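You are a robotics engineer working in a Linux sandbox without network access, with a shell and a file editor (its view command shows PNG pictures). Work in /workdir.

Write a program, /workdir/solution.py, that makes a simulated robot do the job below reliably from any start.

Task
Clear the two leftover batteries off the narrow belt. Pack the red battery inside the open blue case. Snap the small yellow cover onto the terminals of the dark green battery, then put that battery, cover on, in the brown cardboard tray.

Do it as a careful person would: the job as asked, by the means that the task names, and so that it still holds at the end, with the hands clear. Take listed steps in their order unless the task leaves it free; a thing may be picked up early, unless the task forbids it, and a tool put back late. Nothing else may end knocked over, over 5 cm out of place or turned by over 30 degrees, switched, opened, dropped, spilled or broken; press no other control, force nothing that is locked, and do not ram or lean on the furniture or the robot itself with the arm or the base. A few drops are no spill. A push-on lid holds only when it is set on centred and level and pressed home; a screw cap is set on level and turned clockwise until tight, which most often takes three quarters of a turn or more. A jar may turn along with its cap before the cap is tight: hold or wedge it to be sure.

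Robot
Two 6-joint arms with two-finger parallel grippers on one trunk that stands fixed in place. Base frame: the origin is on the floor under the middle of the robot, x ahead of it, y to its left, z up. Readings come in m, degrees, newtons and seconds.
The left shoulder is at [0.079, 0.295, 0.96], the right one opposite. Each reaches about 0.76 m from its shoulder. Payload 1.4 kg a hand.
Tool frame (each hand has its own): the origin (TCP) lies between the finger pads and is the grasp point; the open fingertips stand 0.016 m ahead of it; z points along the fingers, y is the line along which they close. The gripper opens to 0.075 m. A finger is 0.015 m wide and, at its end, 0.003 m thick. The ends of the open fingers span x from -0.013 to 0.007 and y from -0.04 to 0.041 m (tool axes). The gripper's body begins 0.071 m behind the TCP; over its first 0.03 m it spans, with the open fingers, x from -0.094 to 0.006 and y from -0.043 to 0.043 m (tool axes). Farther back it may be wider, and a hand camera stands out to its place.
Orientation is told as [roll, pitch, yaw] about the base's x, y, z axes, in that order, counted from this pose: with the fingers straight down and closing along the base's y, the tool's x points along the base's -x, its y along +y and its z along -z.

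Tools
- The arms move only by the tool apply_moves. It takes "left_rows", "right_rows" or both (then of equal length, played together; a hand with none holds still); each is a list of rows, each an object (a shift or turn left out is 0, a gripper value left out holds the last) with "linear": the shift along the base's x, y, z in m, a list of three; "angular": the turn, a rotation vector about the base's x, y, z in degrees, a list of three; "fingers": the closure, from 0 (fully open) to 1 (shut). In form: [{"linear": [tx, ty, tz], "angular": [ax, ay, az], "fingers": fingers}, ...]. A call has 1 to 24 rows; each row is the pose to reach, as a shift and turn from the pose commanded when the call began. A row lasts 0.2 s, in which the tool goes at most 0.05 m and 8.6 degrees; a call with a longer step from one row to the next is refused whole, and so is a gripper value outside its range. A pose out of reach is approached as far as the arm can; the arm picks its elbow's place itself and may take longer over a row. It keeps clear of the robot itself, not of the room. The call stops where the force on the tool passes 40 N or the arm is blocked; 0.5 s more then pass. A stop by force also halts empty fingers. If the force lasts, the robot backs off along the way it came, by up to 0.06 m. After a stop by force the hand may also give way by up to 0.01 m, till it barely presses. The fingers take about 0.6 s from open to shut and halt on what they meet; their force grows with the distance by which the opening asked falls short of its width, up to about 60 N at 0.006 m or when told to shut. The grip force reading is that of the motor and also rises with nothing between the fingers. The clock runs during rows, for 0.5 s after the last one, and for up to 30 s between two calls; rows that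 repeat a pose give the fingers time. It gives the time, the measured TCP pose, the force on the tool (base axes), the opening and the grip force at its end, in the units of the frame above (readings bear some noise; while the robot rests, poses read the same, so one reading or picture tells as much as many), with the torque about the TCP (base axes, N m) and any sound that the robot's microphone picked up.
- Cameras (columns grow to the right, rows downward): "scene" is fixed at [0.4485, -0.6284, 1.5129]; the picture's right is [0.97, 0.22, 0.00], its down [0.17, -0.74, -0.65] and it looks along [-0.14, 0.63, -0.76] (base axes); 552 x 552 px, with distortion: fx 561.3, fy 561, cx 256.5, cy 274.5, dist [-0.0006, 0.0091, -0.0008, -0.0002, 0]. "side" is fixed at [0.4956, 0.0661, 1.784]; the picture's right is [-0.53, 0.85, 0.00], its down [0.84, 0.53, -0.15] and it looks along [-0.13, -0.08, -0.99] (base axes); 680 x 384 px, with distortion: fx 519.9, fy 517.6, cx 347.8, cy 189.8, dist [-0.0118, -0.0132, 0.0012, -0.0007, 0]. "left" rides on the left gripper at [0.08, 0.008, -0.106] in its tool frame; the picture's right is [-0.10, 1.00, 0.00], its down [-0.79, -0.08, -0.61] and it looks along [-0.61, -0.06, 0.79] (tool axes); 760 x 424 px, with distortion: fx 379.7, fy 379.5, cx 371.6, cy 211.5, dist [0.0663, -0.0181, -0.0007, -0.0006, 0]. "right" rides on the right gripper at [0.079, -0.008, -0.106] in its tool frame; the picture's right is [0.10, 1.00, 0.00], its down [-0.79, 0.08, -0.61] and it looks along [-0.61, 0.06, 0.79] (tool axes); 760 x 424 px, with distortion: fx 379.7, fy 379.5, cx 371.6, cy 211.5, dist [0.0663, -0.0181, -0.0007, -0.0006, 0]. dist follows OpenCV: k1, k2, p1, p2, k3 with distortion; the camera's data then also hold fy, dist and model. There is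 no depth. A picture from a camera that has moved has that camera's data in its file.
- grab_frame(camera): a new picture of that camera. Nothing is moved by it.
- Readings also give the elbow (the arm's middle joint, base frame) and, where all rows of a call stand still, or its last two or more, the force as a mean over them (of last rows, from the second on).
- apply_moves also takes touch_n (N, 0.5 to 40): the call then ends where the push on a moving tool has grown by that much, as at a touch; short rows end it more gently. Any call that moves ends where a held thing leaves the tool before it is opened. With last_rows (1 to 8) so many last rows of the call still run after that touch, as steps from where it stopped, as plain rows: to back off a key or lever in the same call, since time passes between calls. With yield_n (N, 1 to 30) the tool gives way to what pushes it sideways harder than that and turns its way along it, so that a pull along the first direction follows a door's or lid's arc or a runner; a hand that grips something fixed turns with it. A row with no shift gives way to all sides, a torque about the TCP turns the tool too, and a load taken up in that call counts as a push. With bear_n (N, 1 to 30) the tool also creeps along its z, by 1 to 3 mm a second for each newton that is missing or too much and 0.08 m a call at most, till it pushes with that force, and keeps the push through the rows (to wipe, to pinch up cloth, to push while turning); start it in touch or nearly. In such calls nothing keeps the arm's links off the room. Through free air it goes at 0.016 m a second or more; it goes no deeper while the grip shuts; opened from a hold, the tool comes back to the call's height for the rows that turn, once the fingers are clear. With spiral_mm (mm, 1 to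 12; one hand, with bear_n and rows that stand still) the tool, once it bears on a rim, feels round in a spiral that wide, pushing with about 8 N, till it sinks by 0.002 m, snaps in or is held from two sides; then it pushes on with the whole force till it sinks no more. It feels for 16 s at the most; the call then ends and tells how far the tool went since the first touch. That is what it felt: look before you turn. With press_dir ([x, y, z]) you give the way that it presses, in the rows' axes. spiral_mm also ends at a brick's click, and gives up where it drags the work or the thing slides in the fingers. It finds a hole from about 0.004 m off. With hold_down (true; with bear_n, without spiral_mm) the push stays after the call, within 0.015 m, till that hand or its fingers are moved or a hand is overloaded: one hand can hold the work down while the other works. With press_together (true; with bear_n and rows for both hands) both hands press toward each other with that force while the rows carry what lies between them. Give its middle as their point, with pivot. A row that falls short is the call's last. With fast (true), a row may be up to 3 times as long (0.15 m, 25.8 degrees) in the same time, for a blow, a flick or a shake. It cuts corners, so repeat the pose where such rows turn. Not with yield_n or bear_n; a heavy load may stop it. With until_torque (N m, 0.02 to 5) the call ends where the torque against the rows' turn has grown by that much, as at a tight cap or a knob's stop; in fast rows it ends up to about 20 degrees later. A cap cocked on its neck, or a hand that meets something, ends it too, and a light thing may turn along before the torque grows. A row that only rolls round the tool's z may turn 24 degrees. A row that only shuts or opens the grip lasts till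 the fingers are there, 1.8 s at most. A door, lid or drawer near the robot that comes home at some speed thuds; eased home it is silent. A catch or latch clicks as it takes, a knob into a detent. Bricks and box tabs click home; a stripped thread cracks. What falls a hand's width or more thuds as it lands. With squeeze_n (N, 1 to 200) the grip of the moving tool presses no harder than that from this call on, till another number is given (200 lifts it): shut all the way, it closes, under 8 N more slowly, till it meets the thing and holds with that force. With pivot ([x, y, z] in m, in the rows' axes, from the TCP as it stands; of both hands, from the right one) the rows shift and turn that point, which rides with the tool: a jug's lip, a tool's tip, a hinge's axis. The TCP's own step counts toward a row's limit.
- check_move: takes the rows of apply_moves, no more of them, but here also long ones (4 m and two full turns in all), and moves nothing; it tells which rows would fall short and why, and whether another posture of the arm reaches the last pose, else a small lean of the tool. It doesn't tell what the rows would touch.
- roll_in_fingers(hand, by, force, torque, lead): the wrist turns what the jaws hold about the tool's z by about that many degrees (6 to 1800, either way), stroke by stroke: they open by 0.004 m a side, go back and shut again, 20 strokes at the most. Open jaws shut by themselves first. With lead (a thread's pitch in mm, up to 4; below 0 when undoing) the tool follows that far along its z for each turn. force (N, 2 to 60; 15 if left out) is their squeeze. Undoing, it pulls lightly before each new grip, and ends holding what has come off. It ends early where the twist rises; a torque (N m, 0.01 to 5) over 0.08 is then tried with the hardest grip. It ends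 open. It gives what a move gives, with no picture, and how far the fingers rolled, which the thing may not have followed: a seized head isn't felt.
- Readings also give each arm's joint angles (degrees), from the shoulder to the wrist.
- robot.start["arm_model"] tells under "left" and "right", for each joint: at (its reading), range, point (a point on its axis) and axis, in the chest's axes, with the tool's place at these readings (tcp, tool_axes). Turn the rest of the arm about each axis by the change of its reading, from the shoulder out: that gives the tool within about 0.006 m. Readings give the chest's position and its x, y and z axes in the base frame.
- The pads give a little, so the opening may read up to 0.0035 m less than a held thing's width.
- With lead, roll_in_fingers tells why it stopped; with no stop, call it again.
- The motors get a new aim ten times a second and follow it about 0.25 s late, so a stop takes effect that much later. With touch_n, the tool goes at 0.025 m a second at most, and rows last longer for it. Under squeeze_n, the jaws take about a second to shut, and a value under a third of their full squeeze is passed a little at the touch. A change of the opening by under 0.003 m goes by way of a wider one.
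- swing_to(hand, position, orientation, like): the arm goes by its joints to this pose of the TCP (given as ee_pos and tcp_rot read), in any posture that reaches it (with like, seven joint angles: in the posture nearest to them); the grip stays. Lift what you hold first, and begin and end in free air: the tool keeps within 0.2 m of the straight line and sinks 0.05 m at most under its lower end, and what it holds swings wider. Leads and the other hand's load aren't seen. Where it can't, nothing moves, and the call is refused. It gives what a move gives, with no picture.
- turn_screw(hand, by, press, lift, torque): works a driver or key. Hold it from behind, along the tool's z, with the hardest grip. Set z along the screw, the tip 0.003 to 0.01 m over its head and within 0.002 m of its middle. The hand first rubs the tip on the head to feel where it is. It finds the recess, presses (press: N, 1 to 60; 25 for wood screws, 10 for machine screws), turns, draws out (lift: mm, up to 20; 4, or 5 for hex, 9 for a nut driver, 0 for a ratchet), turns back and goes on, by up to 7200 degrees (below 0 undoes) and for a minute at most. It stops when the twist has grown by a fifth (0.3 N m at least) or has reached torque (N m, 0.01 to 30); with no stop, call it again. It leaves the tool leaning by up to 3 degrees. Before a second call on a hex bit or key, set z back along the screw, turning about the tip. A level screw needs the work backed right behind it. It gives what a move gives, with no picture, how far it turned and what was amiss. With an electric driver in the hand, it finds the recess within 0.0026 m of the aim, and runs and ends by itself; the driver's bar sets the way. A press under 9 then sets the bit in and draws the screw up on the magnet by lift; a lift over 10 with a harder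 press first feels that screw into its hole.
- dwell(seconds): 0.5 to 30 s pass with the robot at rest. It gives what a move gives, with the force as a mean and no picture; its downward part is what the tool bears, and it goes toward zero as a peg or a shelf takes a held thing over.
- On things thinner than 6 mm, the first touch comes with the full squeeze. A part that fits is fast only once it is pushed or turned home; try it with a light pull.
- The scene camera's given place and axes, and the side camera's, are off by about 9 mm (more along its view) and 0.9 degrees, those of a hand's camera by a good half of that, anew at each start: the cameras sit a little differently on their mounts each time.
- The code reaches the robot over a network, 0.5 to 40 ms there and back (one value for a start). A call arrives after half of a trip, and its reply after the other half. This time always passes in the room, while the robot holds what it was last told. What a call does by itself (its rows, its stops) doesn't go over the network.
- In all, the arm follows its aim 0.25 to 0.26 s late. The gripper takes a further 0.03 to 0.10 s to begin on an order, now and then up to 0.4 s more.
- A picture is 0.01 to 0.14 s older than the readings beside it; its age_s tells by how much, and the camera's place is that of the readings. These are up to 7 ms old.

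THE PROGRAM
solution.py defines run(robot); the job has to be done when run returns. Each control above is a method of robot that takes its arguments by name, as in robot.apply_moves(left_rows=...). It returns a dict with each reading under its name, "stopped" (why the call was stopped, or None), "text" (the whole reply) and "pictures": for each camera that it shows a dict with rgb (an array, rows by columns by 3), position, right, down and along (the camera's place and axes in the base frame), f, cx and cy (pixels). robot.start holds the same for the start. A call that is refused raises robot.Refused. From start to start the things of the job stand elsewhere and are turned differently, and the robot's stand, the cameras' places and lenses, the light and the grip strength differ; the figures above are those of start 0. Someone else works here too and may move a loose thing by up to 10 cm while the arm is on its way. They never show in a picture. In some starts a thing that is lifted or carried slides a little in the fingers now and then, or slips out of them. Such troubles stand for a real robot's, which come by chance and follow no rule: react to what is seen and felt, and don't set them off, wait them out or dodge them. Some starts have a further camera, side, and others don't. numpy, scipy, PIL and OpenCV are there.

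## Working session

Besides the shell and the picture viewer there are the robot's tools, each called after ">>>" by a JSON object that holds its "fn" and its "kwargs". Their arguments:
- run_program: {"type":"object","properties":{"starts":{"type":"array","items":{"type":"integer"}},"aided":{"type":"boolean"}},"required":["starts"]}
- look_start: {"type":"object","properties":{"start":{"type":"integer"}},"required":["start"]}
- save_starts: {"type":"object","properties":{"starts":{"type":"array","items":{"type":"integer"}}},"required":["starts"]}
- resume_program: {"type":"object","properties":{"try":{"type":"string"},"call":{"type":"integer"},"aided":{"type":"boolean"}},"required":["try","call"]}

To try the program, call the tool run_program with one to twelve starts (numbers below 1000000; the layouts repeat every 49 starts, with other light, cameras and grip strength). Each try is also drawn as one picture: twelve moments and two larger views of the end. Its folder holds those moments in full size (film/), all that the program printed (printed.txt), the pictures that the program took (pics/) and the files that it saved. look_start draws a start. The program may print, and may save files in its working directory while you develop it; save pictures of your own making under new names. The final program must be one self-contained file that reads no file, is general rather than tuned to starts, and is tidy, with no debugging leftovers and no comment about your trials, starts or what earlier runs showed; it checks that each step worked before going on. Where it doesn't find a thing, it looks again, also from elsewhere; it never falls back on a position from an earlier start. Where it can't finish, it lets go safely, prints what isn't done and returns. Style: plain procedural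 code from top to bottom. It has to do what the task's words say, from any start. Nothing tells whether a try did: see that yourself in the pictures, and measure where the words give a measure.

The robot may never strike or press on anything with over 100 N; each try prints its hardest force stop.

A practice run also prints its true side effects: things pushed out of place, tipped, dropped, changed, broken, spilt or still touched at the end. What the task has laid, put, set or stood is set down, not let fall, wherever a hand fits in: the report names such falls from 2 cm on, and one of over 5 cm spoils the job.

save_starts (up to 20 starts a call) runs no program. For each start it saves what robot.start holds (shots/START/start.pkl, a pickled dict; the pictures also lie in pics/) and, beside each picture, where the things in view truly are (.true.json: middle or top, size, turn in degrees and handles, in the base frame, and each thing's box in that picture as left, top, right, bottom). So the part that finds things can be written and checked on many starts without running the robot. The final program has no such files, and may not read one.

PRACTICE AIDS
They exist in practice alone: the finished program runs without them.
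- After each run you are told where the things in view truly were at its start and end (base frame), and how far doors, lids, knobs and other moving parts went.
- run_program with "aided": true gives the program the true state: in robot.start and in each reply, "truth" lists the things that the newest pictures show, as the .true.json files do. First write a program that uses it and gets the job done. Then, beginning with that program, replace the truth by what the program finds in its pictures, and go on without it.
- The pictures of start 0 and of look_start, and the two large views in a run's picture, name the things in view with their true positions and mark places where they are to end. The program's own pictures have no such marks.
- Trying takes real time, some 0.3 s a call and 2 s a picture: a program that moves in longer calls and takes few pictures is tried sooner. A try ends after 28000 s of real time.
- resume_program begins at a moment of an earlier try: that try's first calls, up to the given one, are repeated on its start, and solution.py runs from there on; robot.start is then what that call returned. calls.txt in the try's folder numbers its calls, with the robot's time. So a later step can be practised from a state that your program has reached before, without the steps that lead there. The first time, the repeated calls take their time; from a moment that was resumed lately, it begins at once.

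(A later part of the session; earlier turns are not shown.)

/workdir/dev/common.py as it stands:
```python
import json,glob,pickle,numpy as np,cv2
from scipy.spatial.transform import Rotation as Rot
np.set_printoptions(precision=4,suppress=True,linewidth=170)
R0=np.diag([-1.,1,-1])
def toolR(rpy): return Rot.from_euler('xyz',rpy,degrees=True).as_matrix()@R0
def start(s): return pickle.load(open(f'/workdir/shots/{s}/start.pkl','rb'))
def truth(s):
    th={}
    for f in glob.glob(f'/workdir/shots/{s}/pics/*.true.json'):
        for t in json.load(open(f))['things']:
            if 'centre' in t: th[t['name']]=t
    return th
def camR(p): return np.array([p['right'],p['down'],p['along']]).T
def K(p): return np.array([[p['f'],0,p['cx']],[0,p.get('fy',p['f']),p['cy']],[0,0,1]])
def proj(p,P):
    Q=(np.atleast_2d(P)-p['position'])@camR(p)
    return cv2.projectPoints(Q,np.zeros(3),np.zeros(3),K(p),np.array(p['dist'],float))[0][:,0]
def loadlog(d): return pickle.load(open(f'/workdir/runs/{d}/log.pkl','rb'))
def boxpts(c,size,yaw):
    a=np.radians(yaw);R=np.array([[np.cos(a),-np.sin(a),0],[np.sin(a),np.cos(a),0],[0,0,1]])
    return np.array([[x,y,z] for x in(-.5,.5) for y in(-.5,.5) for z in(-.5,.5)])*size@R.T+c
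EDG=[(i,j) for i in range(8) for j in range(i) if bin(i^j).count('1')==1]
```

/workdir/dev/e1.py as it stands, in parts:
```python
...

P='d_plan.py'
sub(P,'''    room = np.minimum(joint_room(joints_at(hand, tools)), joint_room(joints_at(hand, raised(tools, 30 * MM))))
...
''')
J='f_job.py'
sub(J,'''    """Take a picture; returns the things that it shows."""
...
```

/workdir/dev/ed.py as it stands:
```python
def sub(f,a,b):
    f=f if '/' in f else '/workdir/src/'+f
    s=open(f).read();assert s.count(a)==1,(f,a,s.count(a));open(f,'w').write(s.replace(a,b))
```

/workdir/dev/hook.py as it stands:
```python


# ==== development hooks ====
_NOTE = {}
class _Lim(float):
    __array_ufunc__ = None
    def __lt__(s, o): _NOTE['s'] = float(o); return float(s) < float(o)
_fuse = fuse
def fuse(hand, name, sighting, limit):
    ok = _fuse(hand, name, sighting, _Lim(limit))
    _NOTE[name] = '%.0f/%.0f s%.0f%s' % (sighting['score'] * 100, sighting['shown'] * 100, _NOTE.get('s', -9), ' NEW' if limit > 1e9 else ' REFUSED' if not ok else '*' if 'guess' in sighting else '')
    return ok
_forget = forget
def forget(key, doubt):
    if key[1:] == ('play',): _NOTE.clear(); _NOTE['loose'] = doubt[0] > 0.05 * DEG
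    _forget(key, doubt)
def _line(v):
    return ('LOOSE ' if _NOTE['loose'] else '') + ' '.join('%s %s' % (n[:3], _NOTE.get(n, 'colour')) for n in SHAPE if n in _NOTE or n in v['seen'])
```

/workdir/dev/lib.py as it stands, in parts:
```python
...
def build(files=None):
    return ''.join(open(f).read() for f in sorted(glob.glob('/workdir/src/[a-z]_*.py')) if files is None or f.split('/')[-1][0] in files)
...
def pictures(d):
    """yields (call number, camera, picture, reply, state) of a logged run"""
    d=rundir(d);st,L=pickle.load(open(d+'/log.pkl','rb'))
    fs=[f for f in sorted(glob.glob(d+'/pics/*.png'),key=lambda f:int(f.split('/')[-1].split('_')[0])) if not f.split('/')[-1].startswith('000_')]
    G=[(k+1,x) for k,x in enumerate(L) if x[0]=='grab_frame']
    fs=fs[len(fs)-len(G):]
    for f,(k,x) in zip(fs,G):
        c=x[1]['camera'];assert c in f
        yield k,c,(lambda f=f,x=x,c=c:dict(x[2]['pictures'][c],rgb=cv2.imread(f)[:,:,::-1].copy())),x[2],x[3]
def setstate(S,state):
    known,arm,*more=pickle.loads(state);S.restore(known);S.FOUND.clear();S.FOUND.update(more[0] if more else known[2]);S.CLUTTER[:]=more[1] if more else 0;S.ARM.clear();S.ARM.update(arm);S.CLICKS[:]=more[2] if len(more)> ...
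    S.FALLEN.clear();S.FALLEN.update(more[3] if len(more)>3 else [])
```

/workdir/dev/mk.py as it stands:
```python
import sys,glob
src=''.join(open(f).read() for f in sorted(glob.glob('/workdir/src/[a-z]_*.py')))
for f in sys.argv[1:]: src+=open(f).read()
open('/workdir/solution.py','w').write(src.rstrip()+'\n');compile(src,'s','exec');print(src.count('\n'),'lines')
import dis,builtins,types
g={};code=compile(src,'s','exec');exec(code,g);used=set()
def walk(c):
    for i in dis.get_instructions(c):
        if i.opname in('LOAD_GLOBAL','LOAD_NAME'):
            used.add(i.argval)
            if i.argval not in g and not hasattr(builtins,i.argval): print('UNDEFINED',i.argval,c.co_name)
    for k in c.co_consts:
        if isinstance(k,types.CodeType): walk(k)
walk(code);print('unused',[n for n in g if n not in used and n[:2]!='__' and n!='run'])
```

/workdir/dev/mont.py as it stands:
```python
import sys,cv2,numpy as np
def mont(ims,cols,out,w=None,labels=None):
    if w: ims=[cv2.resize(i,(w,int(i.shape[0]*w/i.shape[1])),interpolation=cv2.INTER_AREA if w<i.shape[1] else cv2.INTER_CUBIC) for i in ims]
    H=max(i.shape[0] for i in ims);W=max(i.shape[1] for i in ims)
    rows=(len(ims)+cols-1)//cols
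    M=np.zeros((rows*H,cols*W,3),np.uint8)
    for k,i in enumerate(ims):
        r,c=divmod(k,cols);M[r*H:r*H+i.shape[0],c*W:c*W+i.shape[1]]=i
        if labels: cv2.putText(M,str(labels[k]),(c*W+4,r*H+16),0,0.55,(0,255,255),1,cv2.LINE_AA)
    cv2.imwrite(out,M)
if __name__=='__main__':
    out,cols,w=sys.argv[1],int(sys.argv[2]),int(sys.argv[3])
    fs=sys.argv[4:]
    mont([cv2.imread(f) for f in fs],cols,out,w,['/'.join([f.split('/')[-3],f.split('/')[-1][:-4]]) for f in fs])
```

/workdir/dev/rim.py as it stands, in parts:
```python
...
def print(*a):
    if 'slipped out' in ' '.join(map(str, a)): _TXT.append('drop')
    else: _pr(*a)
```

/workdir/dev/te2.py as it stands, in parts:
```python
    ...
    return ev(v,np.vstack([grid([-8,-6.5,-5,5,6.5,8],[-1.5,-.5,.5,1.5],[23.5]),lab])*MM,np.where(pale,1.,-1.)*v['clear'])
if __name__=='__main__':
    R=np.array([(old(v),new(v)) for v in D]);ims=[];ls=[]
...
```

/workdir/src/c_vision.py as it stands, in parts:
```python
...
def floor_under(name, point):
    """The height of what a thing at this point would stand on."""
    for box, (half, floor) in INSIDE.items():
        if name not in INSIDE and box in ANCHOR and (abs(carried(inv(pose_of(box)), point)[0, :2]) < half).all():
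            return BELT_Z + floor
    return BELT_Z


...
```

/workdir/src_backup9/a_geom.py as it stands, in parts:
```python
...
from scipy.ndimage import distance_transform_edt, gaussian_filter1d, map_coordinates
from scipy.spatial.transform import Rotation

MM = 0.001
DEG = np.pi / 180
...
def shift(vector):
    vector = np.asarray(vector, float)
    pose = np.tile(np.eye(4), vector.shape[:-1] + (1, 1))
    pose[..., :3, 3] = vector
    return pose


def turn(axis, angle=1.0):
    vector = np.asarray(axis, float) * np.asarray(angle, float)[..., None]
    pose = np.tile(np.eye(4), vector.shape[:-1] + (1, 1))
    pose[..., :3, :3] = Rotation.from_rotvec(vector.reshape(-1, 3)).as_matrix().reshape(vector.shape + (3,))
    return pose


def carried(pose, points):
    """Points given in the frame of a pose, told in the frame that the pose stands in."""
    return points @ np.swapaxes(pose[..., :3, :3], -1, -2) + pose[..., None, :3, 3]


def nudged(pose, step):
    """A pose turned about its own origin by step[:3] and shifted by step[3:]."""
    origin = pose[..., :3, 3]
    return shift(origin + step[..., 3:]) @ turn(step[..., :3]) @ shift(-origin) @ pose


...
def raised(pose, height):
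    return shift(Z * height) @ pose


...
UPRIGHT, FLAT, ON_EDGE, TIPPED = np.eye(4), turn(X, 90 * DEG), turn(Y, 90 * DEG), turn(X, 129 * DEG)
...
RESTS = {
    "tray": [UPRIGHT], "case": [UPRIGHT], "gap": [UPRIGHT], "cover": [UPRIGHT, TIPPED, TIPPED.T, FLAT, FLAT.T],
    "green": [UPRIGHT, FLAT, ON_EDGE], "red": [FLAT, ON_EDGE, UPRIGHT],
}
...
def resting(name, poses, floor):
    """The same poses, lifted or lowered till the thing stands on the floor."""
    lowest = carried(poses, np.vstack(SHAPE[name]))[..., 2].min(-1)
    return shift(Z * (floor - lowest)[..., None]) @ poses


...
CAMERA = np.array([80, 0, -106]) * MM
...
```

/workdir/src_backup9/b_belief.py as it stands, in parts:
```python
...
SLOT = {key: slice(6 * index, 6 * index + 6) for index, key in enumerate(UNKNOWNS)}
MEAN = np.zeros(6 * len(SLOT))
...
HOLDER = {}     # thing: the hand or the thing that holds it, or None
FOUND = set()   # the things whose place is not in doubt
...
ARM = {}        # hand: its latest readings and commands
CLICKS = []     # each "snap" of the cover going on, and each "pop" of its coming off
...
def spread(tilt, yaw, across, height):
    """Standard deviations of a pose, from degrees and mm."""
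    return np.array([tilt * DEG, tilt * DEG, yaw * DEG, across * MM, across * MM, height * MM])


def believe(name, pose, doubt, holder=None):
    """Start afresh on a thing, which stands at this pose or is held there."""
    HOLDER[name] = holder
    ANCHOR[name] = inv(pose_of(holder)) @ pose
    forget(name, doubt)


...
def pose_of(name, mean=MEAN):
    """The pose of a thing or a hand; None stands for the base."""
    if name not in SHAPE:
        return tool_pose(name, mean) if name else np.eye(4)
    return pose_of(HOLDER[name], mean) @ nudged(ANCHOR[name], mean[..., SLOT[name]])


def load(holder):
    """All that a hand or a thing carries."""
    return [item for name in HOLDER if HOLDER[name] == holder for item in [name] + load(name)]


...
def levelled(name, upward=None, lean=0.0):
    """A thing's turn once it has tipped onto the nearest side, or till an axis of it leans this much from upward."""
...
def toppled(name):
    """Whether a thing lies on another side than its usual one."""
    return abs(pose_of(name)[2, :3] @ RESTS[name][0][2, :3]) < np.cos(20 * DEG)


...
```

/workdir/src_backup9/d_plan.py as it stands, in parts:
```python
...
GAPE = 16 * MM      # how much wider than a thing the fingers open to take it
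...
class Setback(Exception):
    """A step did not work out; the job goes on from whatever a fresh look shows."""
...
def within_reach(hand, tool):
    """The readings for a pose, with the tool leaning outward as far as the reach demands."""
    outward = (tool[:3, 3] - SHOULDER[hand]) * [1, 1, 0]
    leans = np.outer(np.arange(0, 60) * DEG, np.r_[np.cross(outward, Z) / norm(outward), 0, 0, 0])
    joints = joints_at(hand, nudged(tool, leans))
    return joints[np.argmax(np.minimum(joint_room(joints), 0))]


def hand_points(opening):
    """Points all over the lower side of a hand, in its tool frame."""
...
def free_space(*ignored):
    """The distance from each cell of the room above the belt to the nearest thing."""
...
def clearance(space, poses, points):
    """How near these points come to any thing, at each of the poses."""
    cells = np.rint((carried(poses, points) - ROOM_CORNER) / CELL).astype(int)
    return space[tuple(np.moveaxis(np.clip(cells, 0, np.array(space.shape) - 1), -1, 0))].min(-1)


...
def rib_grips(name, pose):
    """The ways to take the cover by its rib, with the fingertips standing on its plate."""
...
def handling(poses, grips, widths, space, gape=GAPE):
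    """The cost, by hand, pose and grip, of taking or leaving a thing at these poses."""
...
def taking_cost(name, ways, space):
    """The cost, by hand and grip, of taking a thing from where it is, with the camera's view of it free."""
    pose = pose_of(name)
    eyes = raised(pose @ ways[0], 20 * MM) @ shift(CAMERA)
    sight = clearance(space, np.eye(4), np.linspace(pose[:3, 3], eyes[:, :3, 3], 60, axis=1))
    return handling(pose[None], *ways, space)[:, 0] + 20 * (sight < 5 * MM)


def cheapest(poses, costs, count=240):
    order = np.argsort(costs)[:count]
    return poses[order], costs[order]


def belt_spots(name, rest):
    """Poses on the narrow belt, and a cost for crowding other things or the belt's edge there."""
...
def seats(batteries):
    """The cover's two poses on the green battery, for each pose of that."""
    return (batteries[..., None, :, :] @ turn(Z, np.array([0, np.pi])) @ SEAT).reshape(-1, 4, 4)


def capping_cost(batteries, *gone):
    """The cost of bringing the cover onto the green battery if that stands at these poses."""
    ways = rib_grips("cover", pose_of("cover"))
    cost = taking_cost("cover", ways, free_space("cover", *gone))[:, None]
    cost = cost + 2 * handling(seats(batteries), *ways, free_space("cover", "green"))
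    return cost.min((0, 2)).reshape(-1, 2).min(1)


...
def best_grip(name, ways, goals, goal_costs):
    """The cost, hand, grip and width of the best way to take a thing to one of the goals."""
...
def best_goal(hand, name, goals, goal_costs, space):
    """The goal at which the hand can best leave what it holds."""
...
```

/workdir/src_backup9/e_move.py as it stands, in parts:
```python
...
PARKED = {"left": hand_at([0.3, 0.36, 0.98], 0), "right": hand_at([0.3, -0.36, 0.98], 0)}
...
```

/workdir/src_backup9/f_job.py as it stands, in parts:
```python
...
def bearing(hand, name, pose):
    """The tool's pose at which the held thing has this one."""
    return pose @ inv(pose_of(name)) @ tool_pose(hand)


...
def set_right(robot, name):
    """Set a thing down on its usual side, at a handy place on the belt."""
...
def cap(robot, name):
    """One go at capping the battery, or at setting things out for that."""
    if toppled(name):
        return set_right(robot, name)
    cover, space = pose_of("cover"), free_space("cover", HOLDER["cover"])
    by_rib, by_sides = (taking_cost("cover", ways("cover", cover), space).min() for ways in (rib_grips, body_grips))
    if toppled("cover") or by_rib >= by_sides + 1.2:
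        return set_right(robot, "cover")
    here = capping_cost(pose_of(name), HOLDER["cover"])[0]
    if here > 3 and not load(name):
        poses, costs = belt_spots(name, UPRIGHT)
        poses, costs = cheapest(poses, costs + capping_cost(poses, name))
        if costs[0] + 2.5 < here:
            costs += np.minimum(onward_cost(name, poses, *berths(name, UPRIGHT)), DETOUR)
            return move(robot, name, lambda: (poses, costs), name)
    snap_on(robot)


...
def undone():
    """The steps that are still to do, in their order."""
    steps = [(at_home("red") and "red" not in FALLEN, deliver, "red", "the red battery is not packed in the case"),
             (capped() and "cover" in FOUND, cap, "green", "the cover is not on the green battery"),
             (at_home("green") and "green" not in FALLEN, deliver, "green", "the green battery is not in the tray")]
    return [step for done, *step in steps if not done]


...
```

```bash
cd /workdir/dev; cat > dry.py <<'E'
# dry run of the planner: dry.py seed0 seed1 [mode]
from lib import *
import os
from numpy.linalg import inv,norm
S=types.ModuleType('s');exec(compile(build(),'/tmp/dry_src.py','exec'),S.__dict__);MM=.001;DEG=S.DEG
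if not os.path.exists('/tmp/states.pkl'):
    out={}
    for d in sorted(glob.glob('/workdir/runs/0[234]*_start*')):
        if not os.path.exists(d+'/log.pkl'): continue
        st,L=pickle.load(open(d+'/log.pkl','rb'));G=[x for x in L if x[0]=='grab_frame']
        if len(G)>4:
            setstate(S,G[4][3])
            if len(S.FOUND)==6 and 'dim' in S.ARM['left']: out[int(d.split('start')[1])]=G[4][3]
    pickle.dump(out,open('/tmp/states.pkl','wb'))
ST=pickle.load(open('/tmp/states.pkl','rb'));KEYS=sorted(ST)
def to(hand,T):
    for h in S.HANDS: S.ARM[h]['joints']=S.within_reach(h,T if h==hand else S.PARKED[h])
def grasp(robot,name,ways,goals):
    cost,hand,grip,width=S.best_grip(name,ways,*goals())
    if cost==np.inf: raise S.Setback('nohand '+name)
    P=S.pose_of(name);to(hand,P@grip);S.ARM[hand]['opening']=width;S.believe(name,P,S.spread(1,1,1,1),hand);to(hand,S.raised(P@grip,22*MM))
    LOG.append('%s%s%s%.0f'%(name[0],hand[0].upper(),'s'*(ways is S.skewed_grips),cost));return hand
def put(robot,hand,name,goals,landmark):
    goal=S.best_goal(hand,name,*goals(),S.free_space(*{landmark}-set(S.INSIDE)))
    to(hand,S.raised(S.bearing(hand,name,goal),45*MM))
    S.believe(name,S.nudged(goal,S.spread(0,2.5,1.5,0)*R.normal(size=6)),S.spread(1,1,1,1))
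    S.believe(name,S.resting(name,S.shift(S.pose_of(name)[:3,3])@S.levelled(name),S.floor_under(name,goal[:3,3])),S.spread(1,1,1,1))
    if VERB: print(LOG[-1],goal[:2,3].round(3),np.degrees(np.arctan2(goal[1,0],goal[0,0])).round())
def snap_on(robot):
    goals=lambda:(S.seats(S.pose_of('green')),np.zeros(2))
    hand=grasp(robot,'cover',S.rib_grips,goals);goal=S.best_goal(hand,'cover',*goals(),S.free_space('green'))
    to(hand,S.raised(S.bearing(hand,'cover',goal),25*MM));S.believe('cover',goal,S.SEAT_DOUBT,'green');S.CLICKS.append('snap');LOG[-1]+='*'
S.grasp,S.put,S.snap_on=grasp,put,snap_on
S.find=lambda robot,*names:S.FOUND.update(names)
def dry(seed,mode,key=None):
    global R,LOG
    R=np.random.default_rng(seed);LOG=[];key=key or KEYS[seed%len(KEYS)];setstate(S,ST[key])
    if hasattr(S,'MOVES'): S.MOVES.clear()
    for h in S.HANDS: S.MEAN[S.SLOT[h,'offset']]=R.normal(size=6)*2*DEG;S.ARM[h]['dim']=R.random()<.12
    for n in ('red','green','cover'):
        if R.random()<.4 or mode=='t':
            for _ in range(50):
                P=S.nudged(S.pose_of(n),np.r_[0,0,R.uniform(-3,3),R.uniform(-.07,.07,2),0]);gx=S.pose_of('gap')[0,3]
                if mode=='t' and R.random()<.4: P=S.resting(n,S.shift(P[:3,3])@S.turn(S.Z,R.uniform(0,6.3))@S.RESTS[n][R.integers(len(S.RESTS[n]))],S.BELT_Z)
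                if gx-.17<P[0,3]<gx-.02 and S.clearance(S.free_space(n),S.shift(P[:3,3]*[1,1,0]),np.zeros((1,3)))>.035: S.believe(n,P,S.spread(1,1,1,1));break
    for attempt in range(12):
        if not S.undone(): break
        try:
            step,name,_=S.undone()[0]
            if name=='red' and S.toppled(name) and attempt<6: S.set_right(None,name)
            step(None,name)
        except S.Setback as e: LOG.append('SETBACK '+str(e));break
    return key,not S.undone(),LOG
VERB=False
if __name__=='__main__':
    mode=sys.argv[3] if len(sys.argv)>3 else '';n=[]
    for seed in range(int(sys.argv[1]),int(sys.argv[2])):
        key,ok,log=dry(seed,mode,int(mode) if mode.isdigit() else None);n.append(len(log))
        if not ok or len(log)>(8 if mode=='t' else 5): print(seed,key,ok,*log,flush=True)
    print('moves',np.bincount(n))
E
time OMP_NUM_THREADS=1 timeout 500 python3 dry.py 0 6; python3 -c "
import pickle;s=pickle.load(open('/tmp/states.pkl','rb'));print(len(s),len({k%49 for k in s}))"
```

```text
moves [0 0 0 2 4]
33 26
real	0m38.209s
user	0m32.389s
sys	0m4.327s
```

```bash
cd /workdir/dev; sed -i "s/ and 'dim' in S.ARM\['left'\]//; s#runs/0\[234\]\*_start#runs/0[1234]*_start#; s/        if len(G)>4:/        if len(G)>4 and len(G[4])>3 and len(pickle.loads(G[4][3])[0][0])==len(S.MEAN):/" dry.py; rm /tmp/states.pkl; OMP_NUM_THREADS=1 timeout 200 python3 dry.py 0 0;  python3 -c "
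import pickle;s=pickle.load(open('/tmp/states.pkl','rb'));print(len(s),len({k%49 for k in s}))"; (OMP_NUM_THREADS=1 timeout 500 python3 dry.py 0 40 148026 > /tmp/d1.txt 2>&1 & OMP_NUM_THREADS=1 timeout 500 python3 dry.py 0 55 >/tmp/d2.txt 2>&1; wait); cat /tmp/d1.txt /tmp/d2.txt
```

```text
moves []
98 45
18 148026 False rL6 gL9 gL8 gL8 gL8 gL8 gL8 gL8 gL8 gL8 gL8 gL8
moves [ 0  0  0 10 28  1  0  0  0  0  0  0  1]
40 61 False rL6 gL10 gL9 gL9 gL9 gL9 gL9 gL9 gL9 gL8 gL8 gL8
moves [ 0  0  0 29 24  1  0  0  0  0  0  0  1]
```

```bash
cd /workdir/dev; cat > dry2.py <<'E'
import dry;from dry import *
dry.VERB=True
mv=S.move;cnt=[0]
def move(robot,name,goals,landmark):
    if name=='green' and landmark=='green':
        p,c=goals();cc=S.capping_cost(p,name);print('here %.1f'%S.capping_cost(S.pose_of(name))[0],'best cap',cc[:3].round(1),'goal',c[:3].round(1),p[0,:2,3].round(3),'direct %.1f'%S.best_grip(name,S.body_grips,p,c)[0])
        cnt[0]+=1
        if cnt[0]%4==0: raise S.Setback('enough')
    mv(robot,name,goals,landmark)
S.move=move
print(dry.dry(18,'148026',148026));print(dry.dry(40,''))
E
OMP_NUM_THREADS=1 timeout 200 python3 -c "
exec(open('dry2.py').read().replace('import dry;from dry import *','from dry import *\nimport dry'))"
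```

```text
rL6 [0.579 0.347] 38.0
here 8.6 best cap [2.4 2.4 2.4] goal [5.1 5.1 6.9] [ 0.518 -0.12 ] direct 8.5
gL9 [0.518 0.09 ] 120.0
here inf best cap [2.4 2.4 2.4] goal [5.1 5.1 6.9] [ 0.518 -0.12 ] direct 7.8
gL8 [0.518 0.09 ] 120.0
here inf best cap [2.4 2.4 2.4] goal [5.1 5.1 6.9] [ 0.518 -0.12 ] direct 7.8
gL8 [0.518 0.09 ] 120.0
here inf best cap [2.4 2.4 2.4] goal [5.1 5.1 6.9] [ 0.518 -0.12 ] direct 7.6
(148026, False, ['rL6', 'gL9', 'gL8', 'gL8', 'SETBACK enough'])
rL6 [0.507 0.308] -49.0
here 5.8 best cap [2.6 2.6 2.6] goal [7.6 7.6 7.6] [0.522 0.09 ] direct 9.6
gL10 [0.497 0.03 ] 180.0
here 5.4 best cap [2.6 2.6 2.6] goal [7.6 7.6 7.6] [0.522 0.09 ] direct 8.9
gL9 [0.497 0.03 ] 180.0
here 5.4 best cap [2.6 2.6 2.6] goal [7.6 7.6 7.6] [0.522 0.09 ] direct 8.7
gL9 [0.497 0.03 ] 180.0
here 5.4 best cap [2.6 2.6 2.6] goal [7.6 7.6 7.6] [0.522 0.09 ] direct 8.8
(61, False, ['rL6', 'gL10', 'gL9', 'gL9', 'SETBACK enough'])
```

```bash
cd /workdir/dev; cat > dry3.py <<'E'
from dry import *
import dry
mv=S.move;cnt=[0]
def move(robot,name,goals,landmark):
    if name=='green' and landmark=='green':
        ways=S.rib_grips('cover',0);np.set_printoptions(precision=1,linewidth=200,suppress=True)
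        cnt[0]+=1
        if cnt[0]==2:
            print(S.pose_of('cover')[:3,3]*1e3,S.pose_of('green')[:3,3]*1e3)
            print('take',S.taking_cost('cover',ways,S.free_space('cover'))[0]);print('gone',S.taking_cost('cover',ways,S.free_space('cover','green'))[0])
            print('seat',S.handling(S.seats(S.pose_of('green')),*ways,S.free_space('cover','green')).min(1)[0])
            raise S.Setback('enough')
    mv(robot,name,goals,landmark)
S.move=move
print(dry.dry(18,'148026',148026))
E
OMP_NUM_THREADS=1 timeout 200 python3 dry3.py
```

```text
[519.6 -57.  741.1] [519.2  89.8 759. ]
take [inf inf inf inf inf inf inf inf inf inf inf inf inf inf inf inf inf inf inf inf inf inf inf inf inf inf inf inf inf inf inf inf]
gone [inf inf inf inf inf inf inf inf inf inf inf inf inf 2.9 1.9 2.  inf inf inf inf inf inf inf inf inf inf inf inf inf inf inf inf]
seat [inf inf inf inf inf inf inf inf 1.9 0.6 0.4 0.4 0.5 0.7 1.  1.4 inf inf inf inf inf inf inf inf 1.9 0.6 0.4 0.4 0.5 0.7 1.  1.4]
(148026, False, ['rL6', 'gL9', 'SETBACK enough'])
```

```bash
cd /workdir/dev; python3 - <<'E'
from ed import sub
sub('a_geom.py','''from scipy.spatial.transform import Rotation
''','''from scipy.spatial.distance import cdist
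from scipy.spatial.transform import Rotation
''')
sub('d_plan.py','''    """The cost of bringing the cover onto the green battery if that stands at these poses."""''','''    """The cost, by pose and grip, of bringing the cover onto the green battery if that stands at these poses."""''')
sub('d_plan.py','''    return cost.min((0, 2)).reshape(-1, 2).min(1)
''','''    return cost.min(0).reshape(-1, 2, len(ways[0])).min(1)


def capping_spots():
    """The best poses at which to cap the green battery, out of the way of the hand that takes the cover."""
    poses, costs = belt_spots("green", UPRIGHT)
    tools = pose_of("cover") @ rib_grips("cover", pose_of("cover"))[0]
    hands = carried(tools, np.vstack([hand_points(GAPE), np.linspace(0, CAMERA, 12)]))
    in_the_way = np.transpose([cdist(poses[:, :3, 3], points).min(1) < 45 * MM for points in hands])
    costs += np.where(in_the_way, np.inf, capping_cost(poses, "green")).min(1)
    return cheapest(poses, costs, min((costs <= costs.min() + 2).sum(), 240))
''')
sub('f_job.py','''    here = capping_cost(pose_of(name), HOLDER["cover"])[0]
    if here > 3 and not load(name):
        poses, costs = belt_spots(name, UPRIGHT)
        poses, costs = cheapest(poses, costs + capping_cost(poses, name))
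''','''    here = capping_cost(pose_of(name), HOLDER["cover"]).min()
    if here > 3 and not load(name):
        poses, costs = capping_spots()
''')
E
(OMP_NUM_THREADS=1 timeout 570 python3 dry.py 0 60 148026 > /tmp/d1.txt 2>&1 & OMP_NUM_THREADS=1 timeout 570 python3 dry.py 0 70 >/tmp/d2.txt 2>&1; wait); cat /tmp/d1.txt /tmp/d2.txt
```

```text
moves [ 0  0  0 18 38  4]
moves [ 0  0  0 39 30  1]
```

```bash
cd /workdir/dev; (OMP_NUM_THREADS=1 timeout 2400 python3 dry.py 70 350 > /tmp/d1.txt 2>&1 & OMP_NUM_THREADS=1 timeout 2400 python3 dry.py 1000 1170 t >/tmp/d2.txt 2>&1; wait); cat /tmp/d1.txt /tmp/d2.txt
```

```text
Still running in the background as job /tmp/bash_jobs.1000/8556990d1390 (pid 13940).
```

```bash
cat /tmp/d1.txt /tmp/d2.txt
```

```text
248 109 True rL6 gRs30 gL13 cL6* gL12 gR5
1000 22 False rL5 cR2 cL2 cL1 cL1 cL1 cL1 cL1 cL1 cL1 cL1 cL1 cL1 cL1 cL1 cL1 cL1 cL1 cL1 cL1 cL1 cL1 cL1 cL1 cL1 cL1 cL1 cL1 cL1 cL1 cL1 cL1 cL1 cL1
1004 26 False rL6 gR12 gR6 cR2 cL3 cL2 cL2 cL2 cL2 cL2 cL2 cL2 cL2 cL2 cL2 cL2 cL2 cL2 cL2 cL2 cL2 cL2 cL2 cL2 cL2 cL2 cL2 cL2 cL2 cL2 cL2 cL2 cL2
1007 29 False rL5 cR2 cL2 cL1 cL1 cL1 cL2 cL1 cL1 cL2 cL1 cL2 cL2 cL2 cL2 cL1 cL1 cL2 cL2 cL1 cL2 cL1 cL2 cL2 cL2 cL2 cL2 cL2 cL2 cL2 cL1 cL2 cL2 cL2
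1010 32 False rL7 cR2 cL2 cL1 cL2 cL2 cL2 cL2 cL2 cL2 cL2 cL2 cL2 cL2 cL2 cL2 cL2 cL2 cL2 cL2 cL2 cL2 cL2 cL2 cL2 cL2 cL2 cL2 cL2 cL2 cL2 cL2 cL2 cL2
1013 35 False rL7 cR3 cL3 cL2 cL2 cL2 cL2 cL2 cL2 cL2 cL2 cL2 cL2 cL2 cL2 cL2 cL2 cL2 cL2 cL2 cL2 cL2 cL2 cL2 cL2 cL2 cL2 cL2 cL2 cL2 cL2 cL2 cL2 cL2
1018 57 False rL7 gL16 gL7 cR3 cR3 cR2 cR2 cR2 cR2 cR2 cR2 cR2 cR2 cR2 cR2 cR2 cR2 cR2 cR2 cR2 cR2 cR2 cR2 cR2 cR2 cR2 cR3 cR2 cR2 cR2 cR2 cR2 cR2
1021 62 False rL5 rL13 cR3 cL2 cL2 cL2 cL2 cL2 cL2 cL2 cL2 cL2 cL2 cL2 cL2 cL2 cL2 cL2 cL2 cL2 cL2 cL2 cL2 cL2 cL2 cL2 cL2 cL2 cL2 cL2 cL2 cL2 cL2 cL2 cL2
1023 66 False rL19 rL9 rL9 gL9 cR4 cR4 cR3 cR3 cR3 cR3 cR3 cR3 cR3 cR3 cR3 cR3 cR3 cR3 cR3 cR3 cR3 cR3 cR3 cR3 cR3 cR3 cR3 cR3 cR3 cR3 cR3 cR3 cR3 cR3
1031 105 False rR11 rL12 cR16 cR9 cR3 cR3 cR3 cR3 cR3 cR3 cR3 cR3 cR3 cR3 cR3 cR3 cR3 cR3 cR3 cR3 cR3 cR3 cR3 cR3 cR3 cR3 cR3 cR3 cR3 cR3 cR3 cR3 cR3 cR3 cR3
1033 112 False rL5 cR3 cL2 cL2 cL2 cL2 cL2 cL2 cL2 cL2 cL2 cL2 cL2 cL2 cL2 cL2 cL2 cL2 cL2 cL2 cL2 cL2 cL2 cL2 cL2 cL2 cL2 cL2 cL2 cL2 cL2 cL2 cL2 cL2
1037 120 False rL5 cL2 cL2 cL1 cL1 cL1 cL1 cL1 cL1 cL1 cL1 cL1 cL1 cL1 cL1 cL2 cL1 cL1 cL1 cL1 cL1 cL1 cL1 cL1 cL1 cL1 cL1 cL1 cL1 cL1 cL1 cL1 cL1 cL1
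```

```bash
cd /workdir/dev; pkill -f "dry.py 1000"; cat /tmp/d1.txt; grep -v "\(c[LR][0-9]* \)\{12\}" /tmp/d2.txt | cut -c1-200; python3 - <<'E'
from ed import sub
sub('/workdir/dev/dry.py','@S.levelled(name),S.floor',"@S.levelled(name,S.Z if name=='cover' and goal[2,2]>.66 else None),S.floor")
sub('/workdir/dev/dry.py','print(seed,key,ok,*log,flush','print(seed,key,ok,*log[:16],flush')
E
OMP_NUM_THREADS=1 timeout 2000 python3 dry.py 1000 1170 t >/tmp/d2.txt 2>&1; cat /tmp/d1.txt /tmp/d2.txt
```

```text
248 109 True rL6 gRs30 gL13 cL6* gL12 gR5
Still running in the background as job /tmp/bash_jobs.1000/bb1968360280 (pid 14482).
```

```bash
cat /tmp/d1.txt /tmp/d2.txt
```

```text
248 109 True rL6 gRs30 gL13 cL6* gL12 gR5
moves [  0   0   0 144 127   8   1]
```

```bash
cat /tmp/d2.txt; ps aux | grep "dry.py" | head -3
```

```text
agent    14489  0.0  0.0   7696  3236 ?        S    03:21   0:00 timeout 2000 python3 dry.py 1000 1170 t
agent    14728  0.0  0.0   4320  2664 ?        S    03:41   0:00 grep dry.py
```

```bash
cat /tmp/d2.txt; ps aux | grep "dry.py" | head -3; cd /workdir/dev; python3 mk.py; awk 'length>120' ../solution.py; cp -r ../src ../src_backup10; cp ../solution.py ../solution_final3.py
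```

```text
agent    14489  0.0  0.0   7696  3236 ?        S    03:21   0:00 timeout 2000 python3 dry.py 1000 1170 t
agent    15038  0.0  0.0   4320  2660 ?        S    03:51   0:00 grep dry.py
1550 lines
unused []
```

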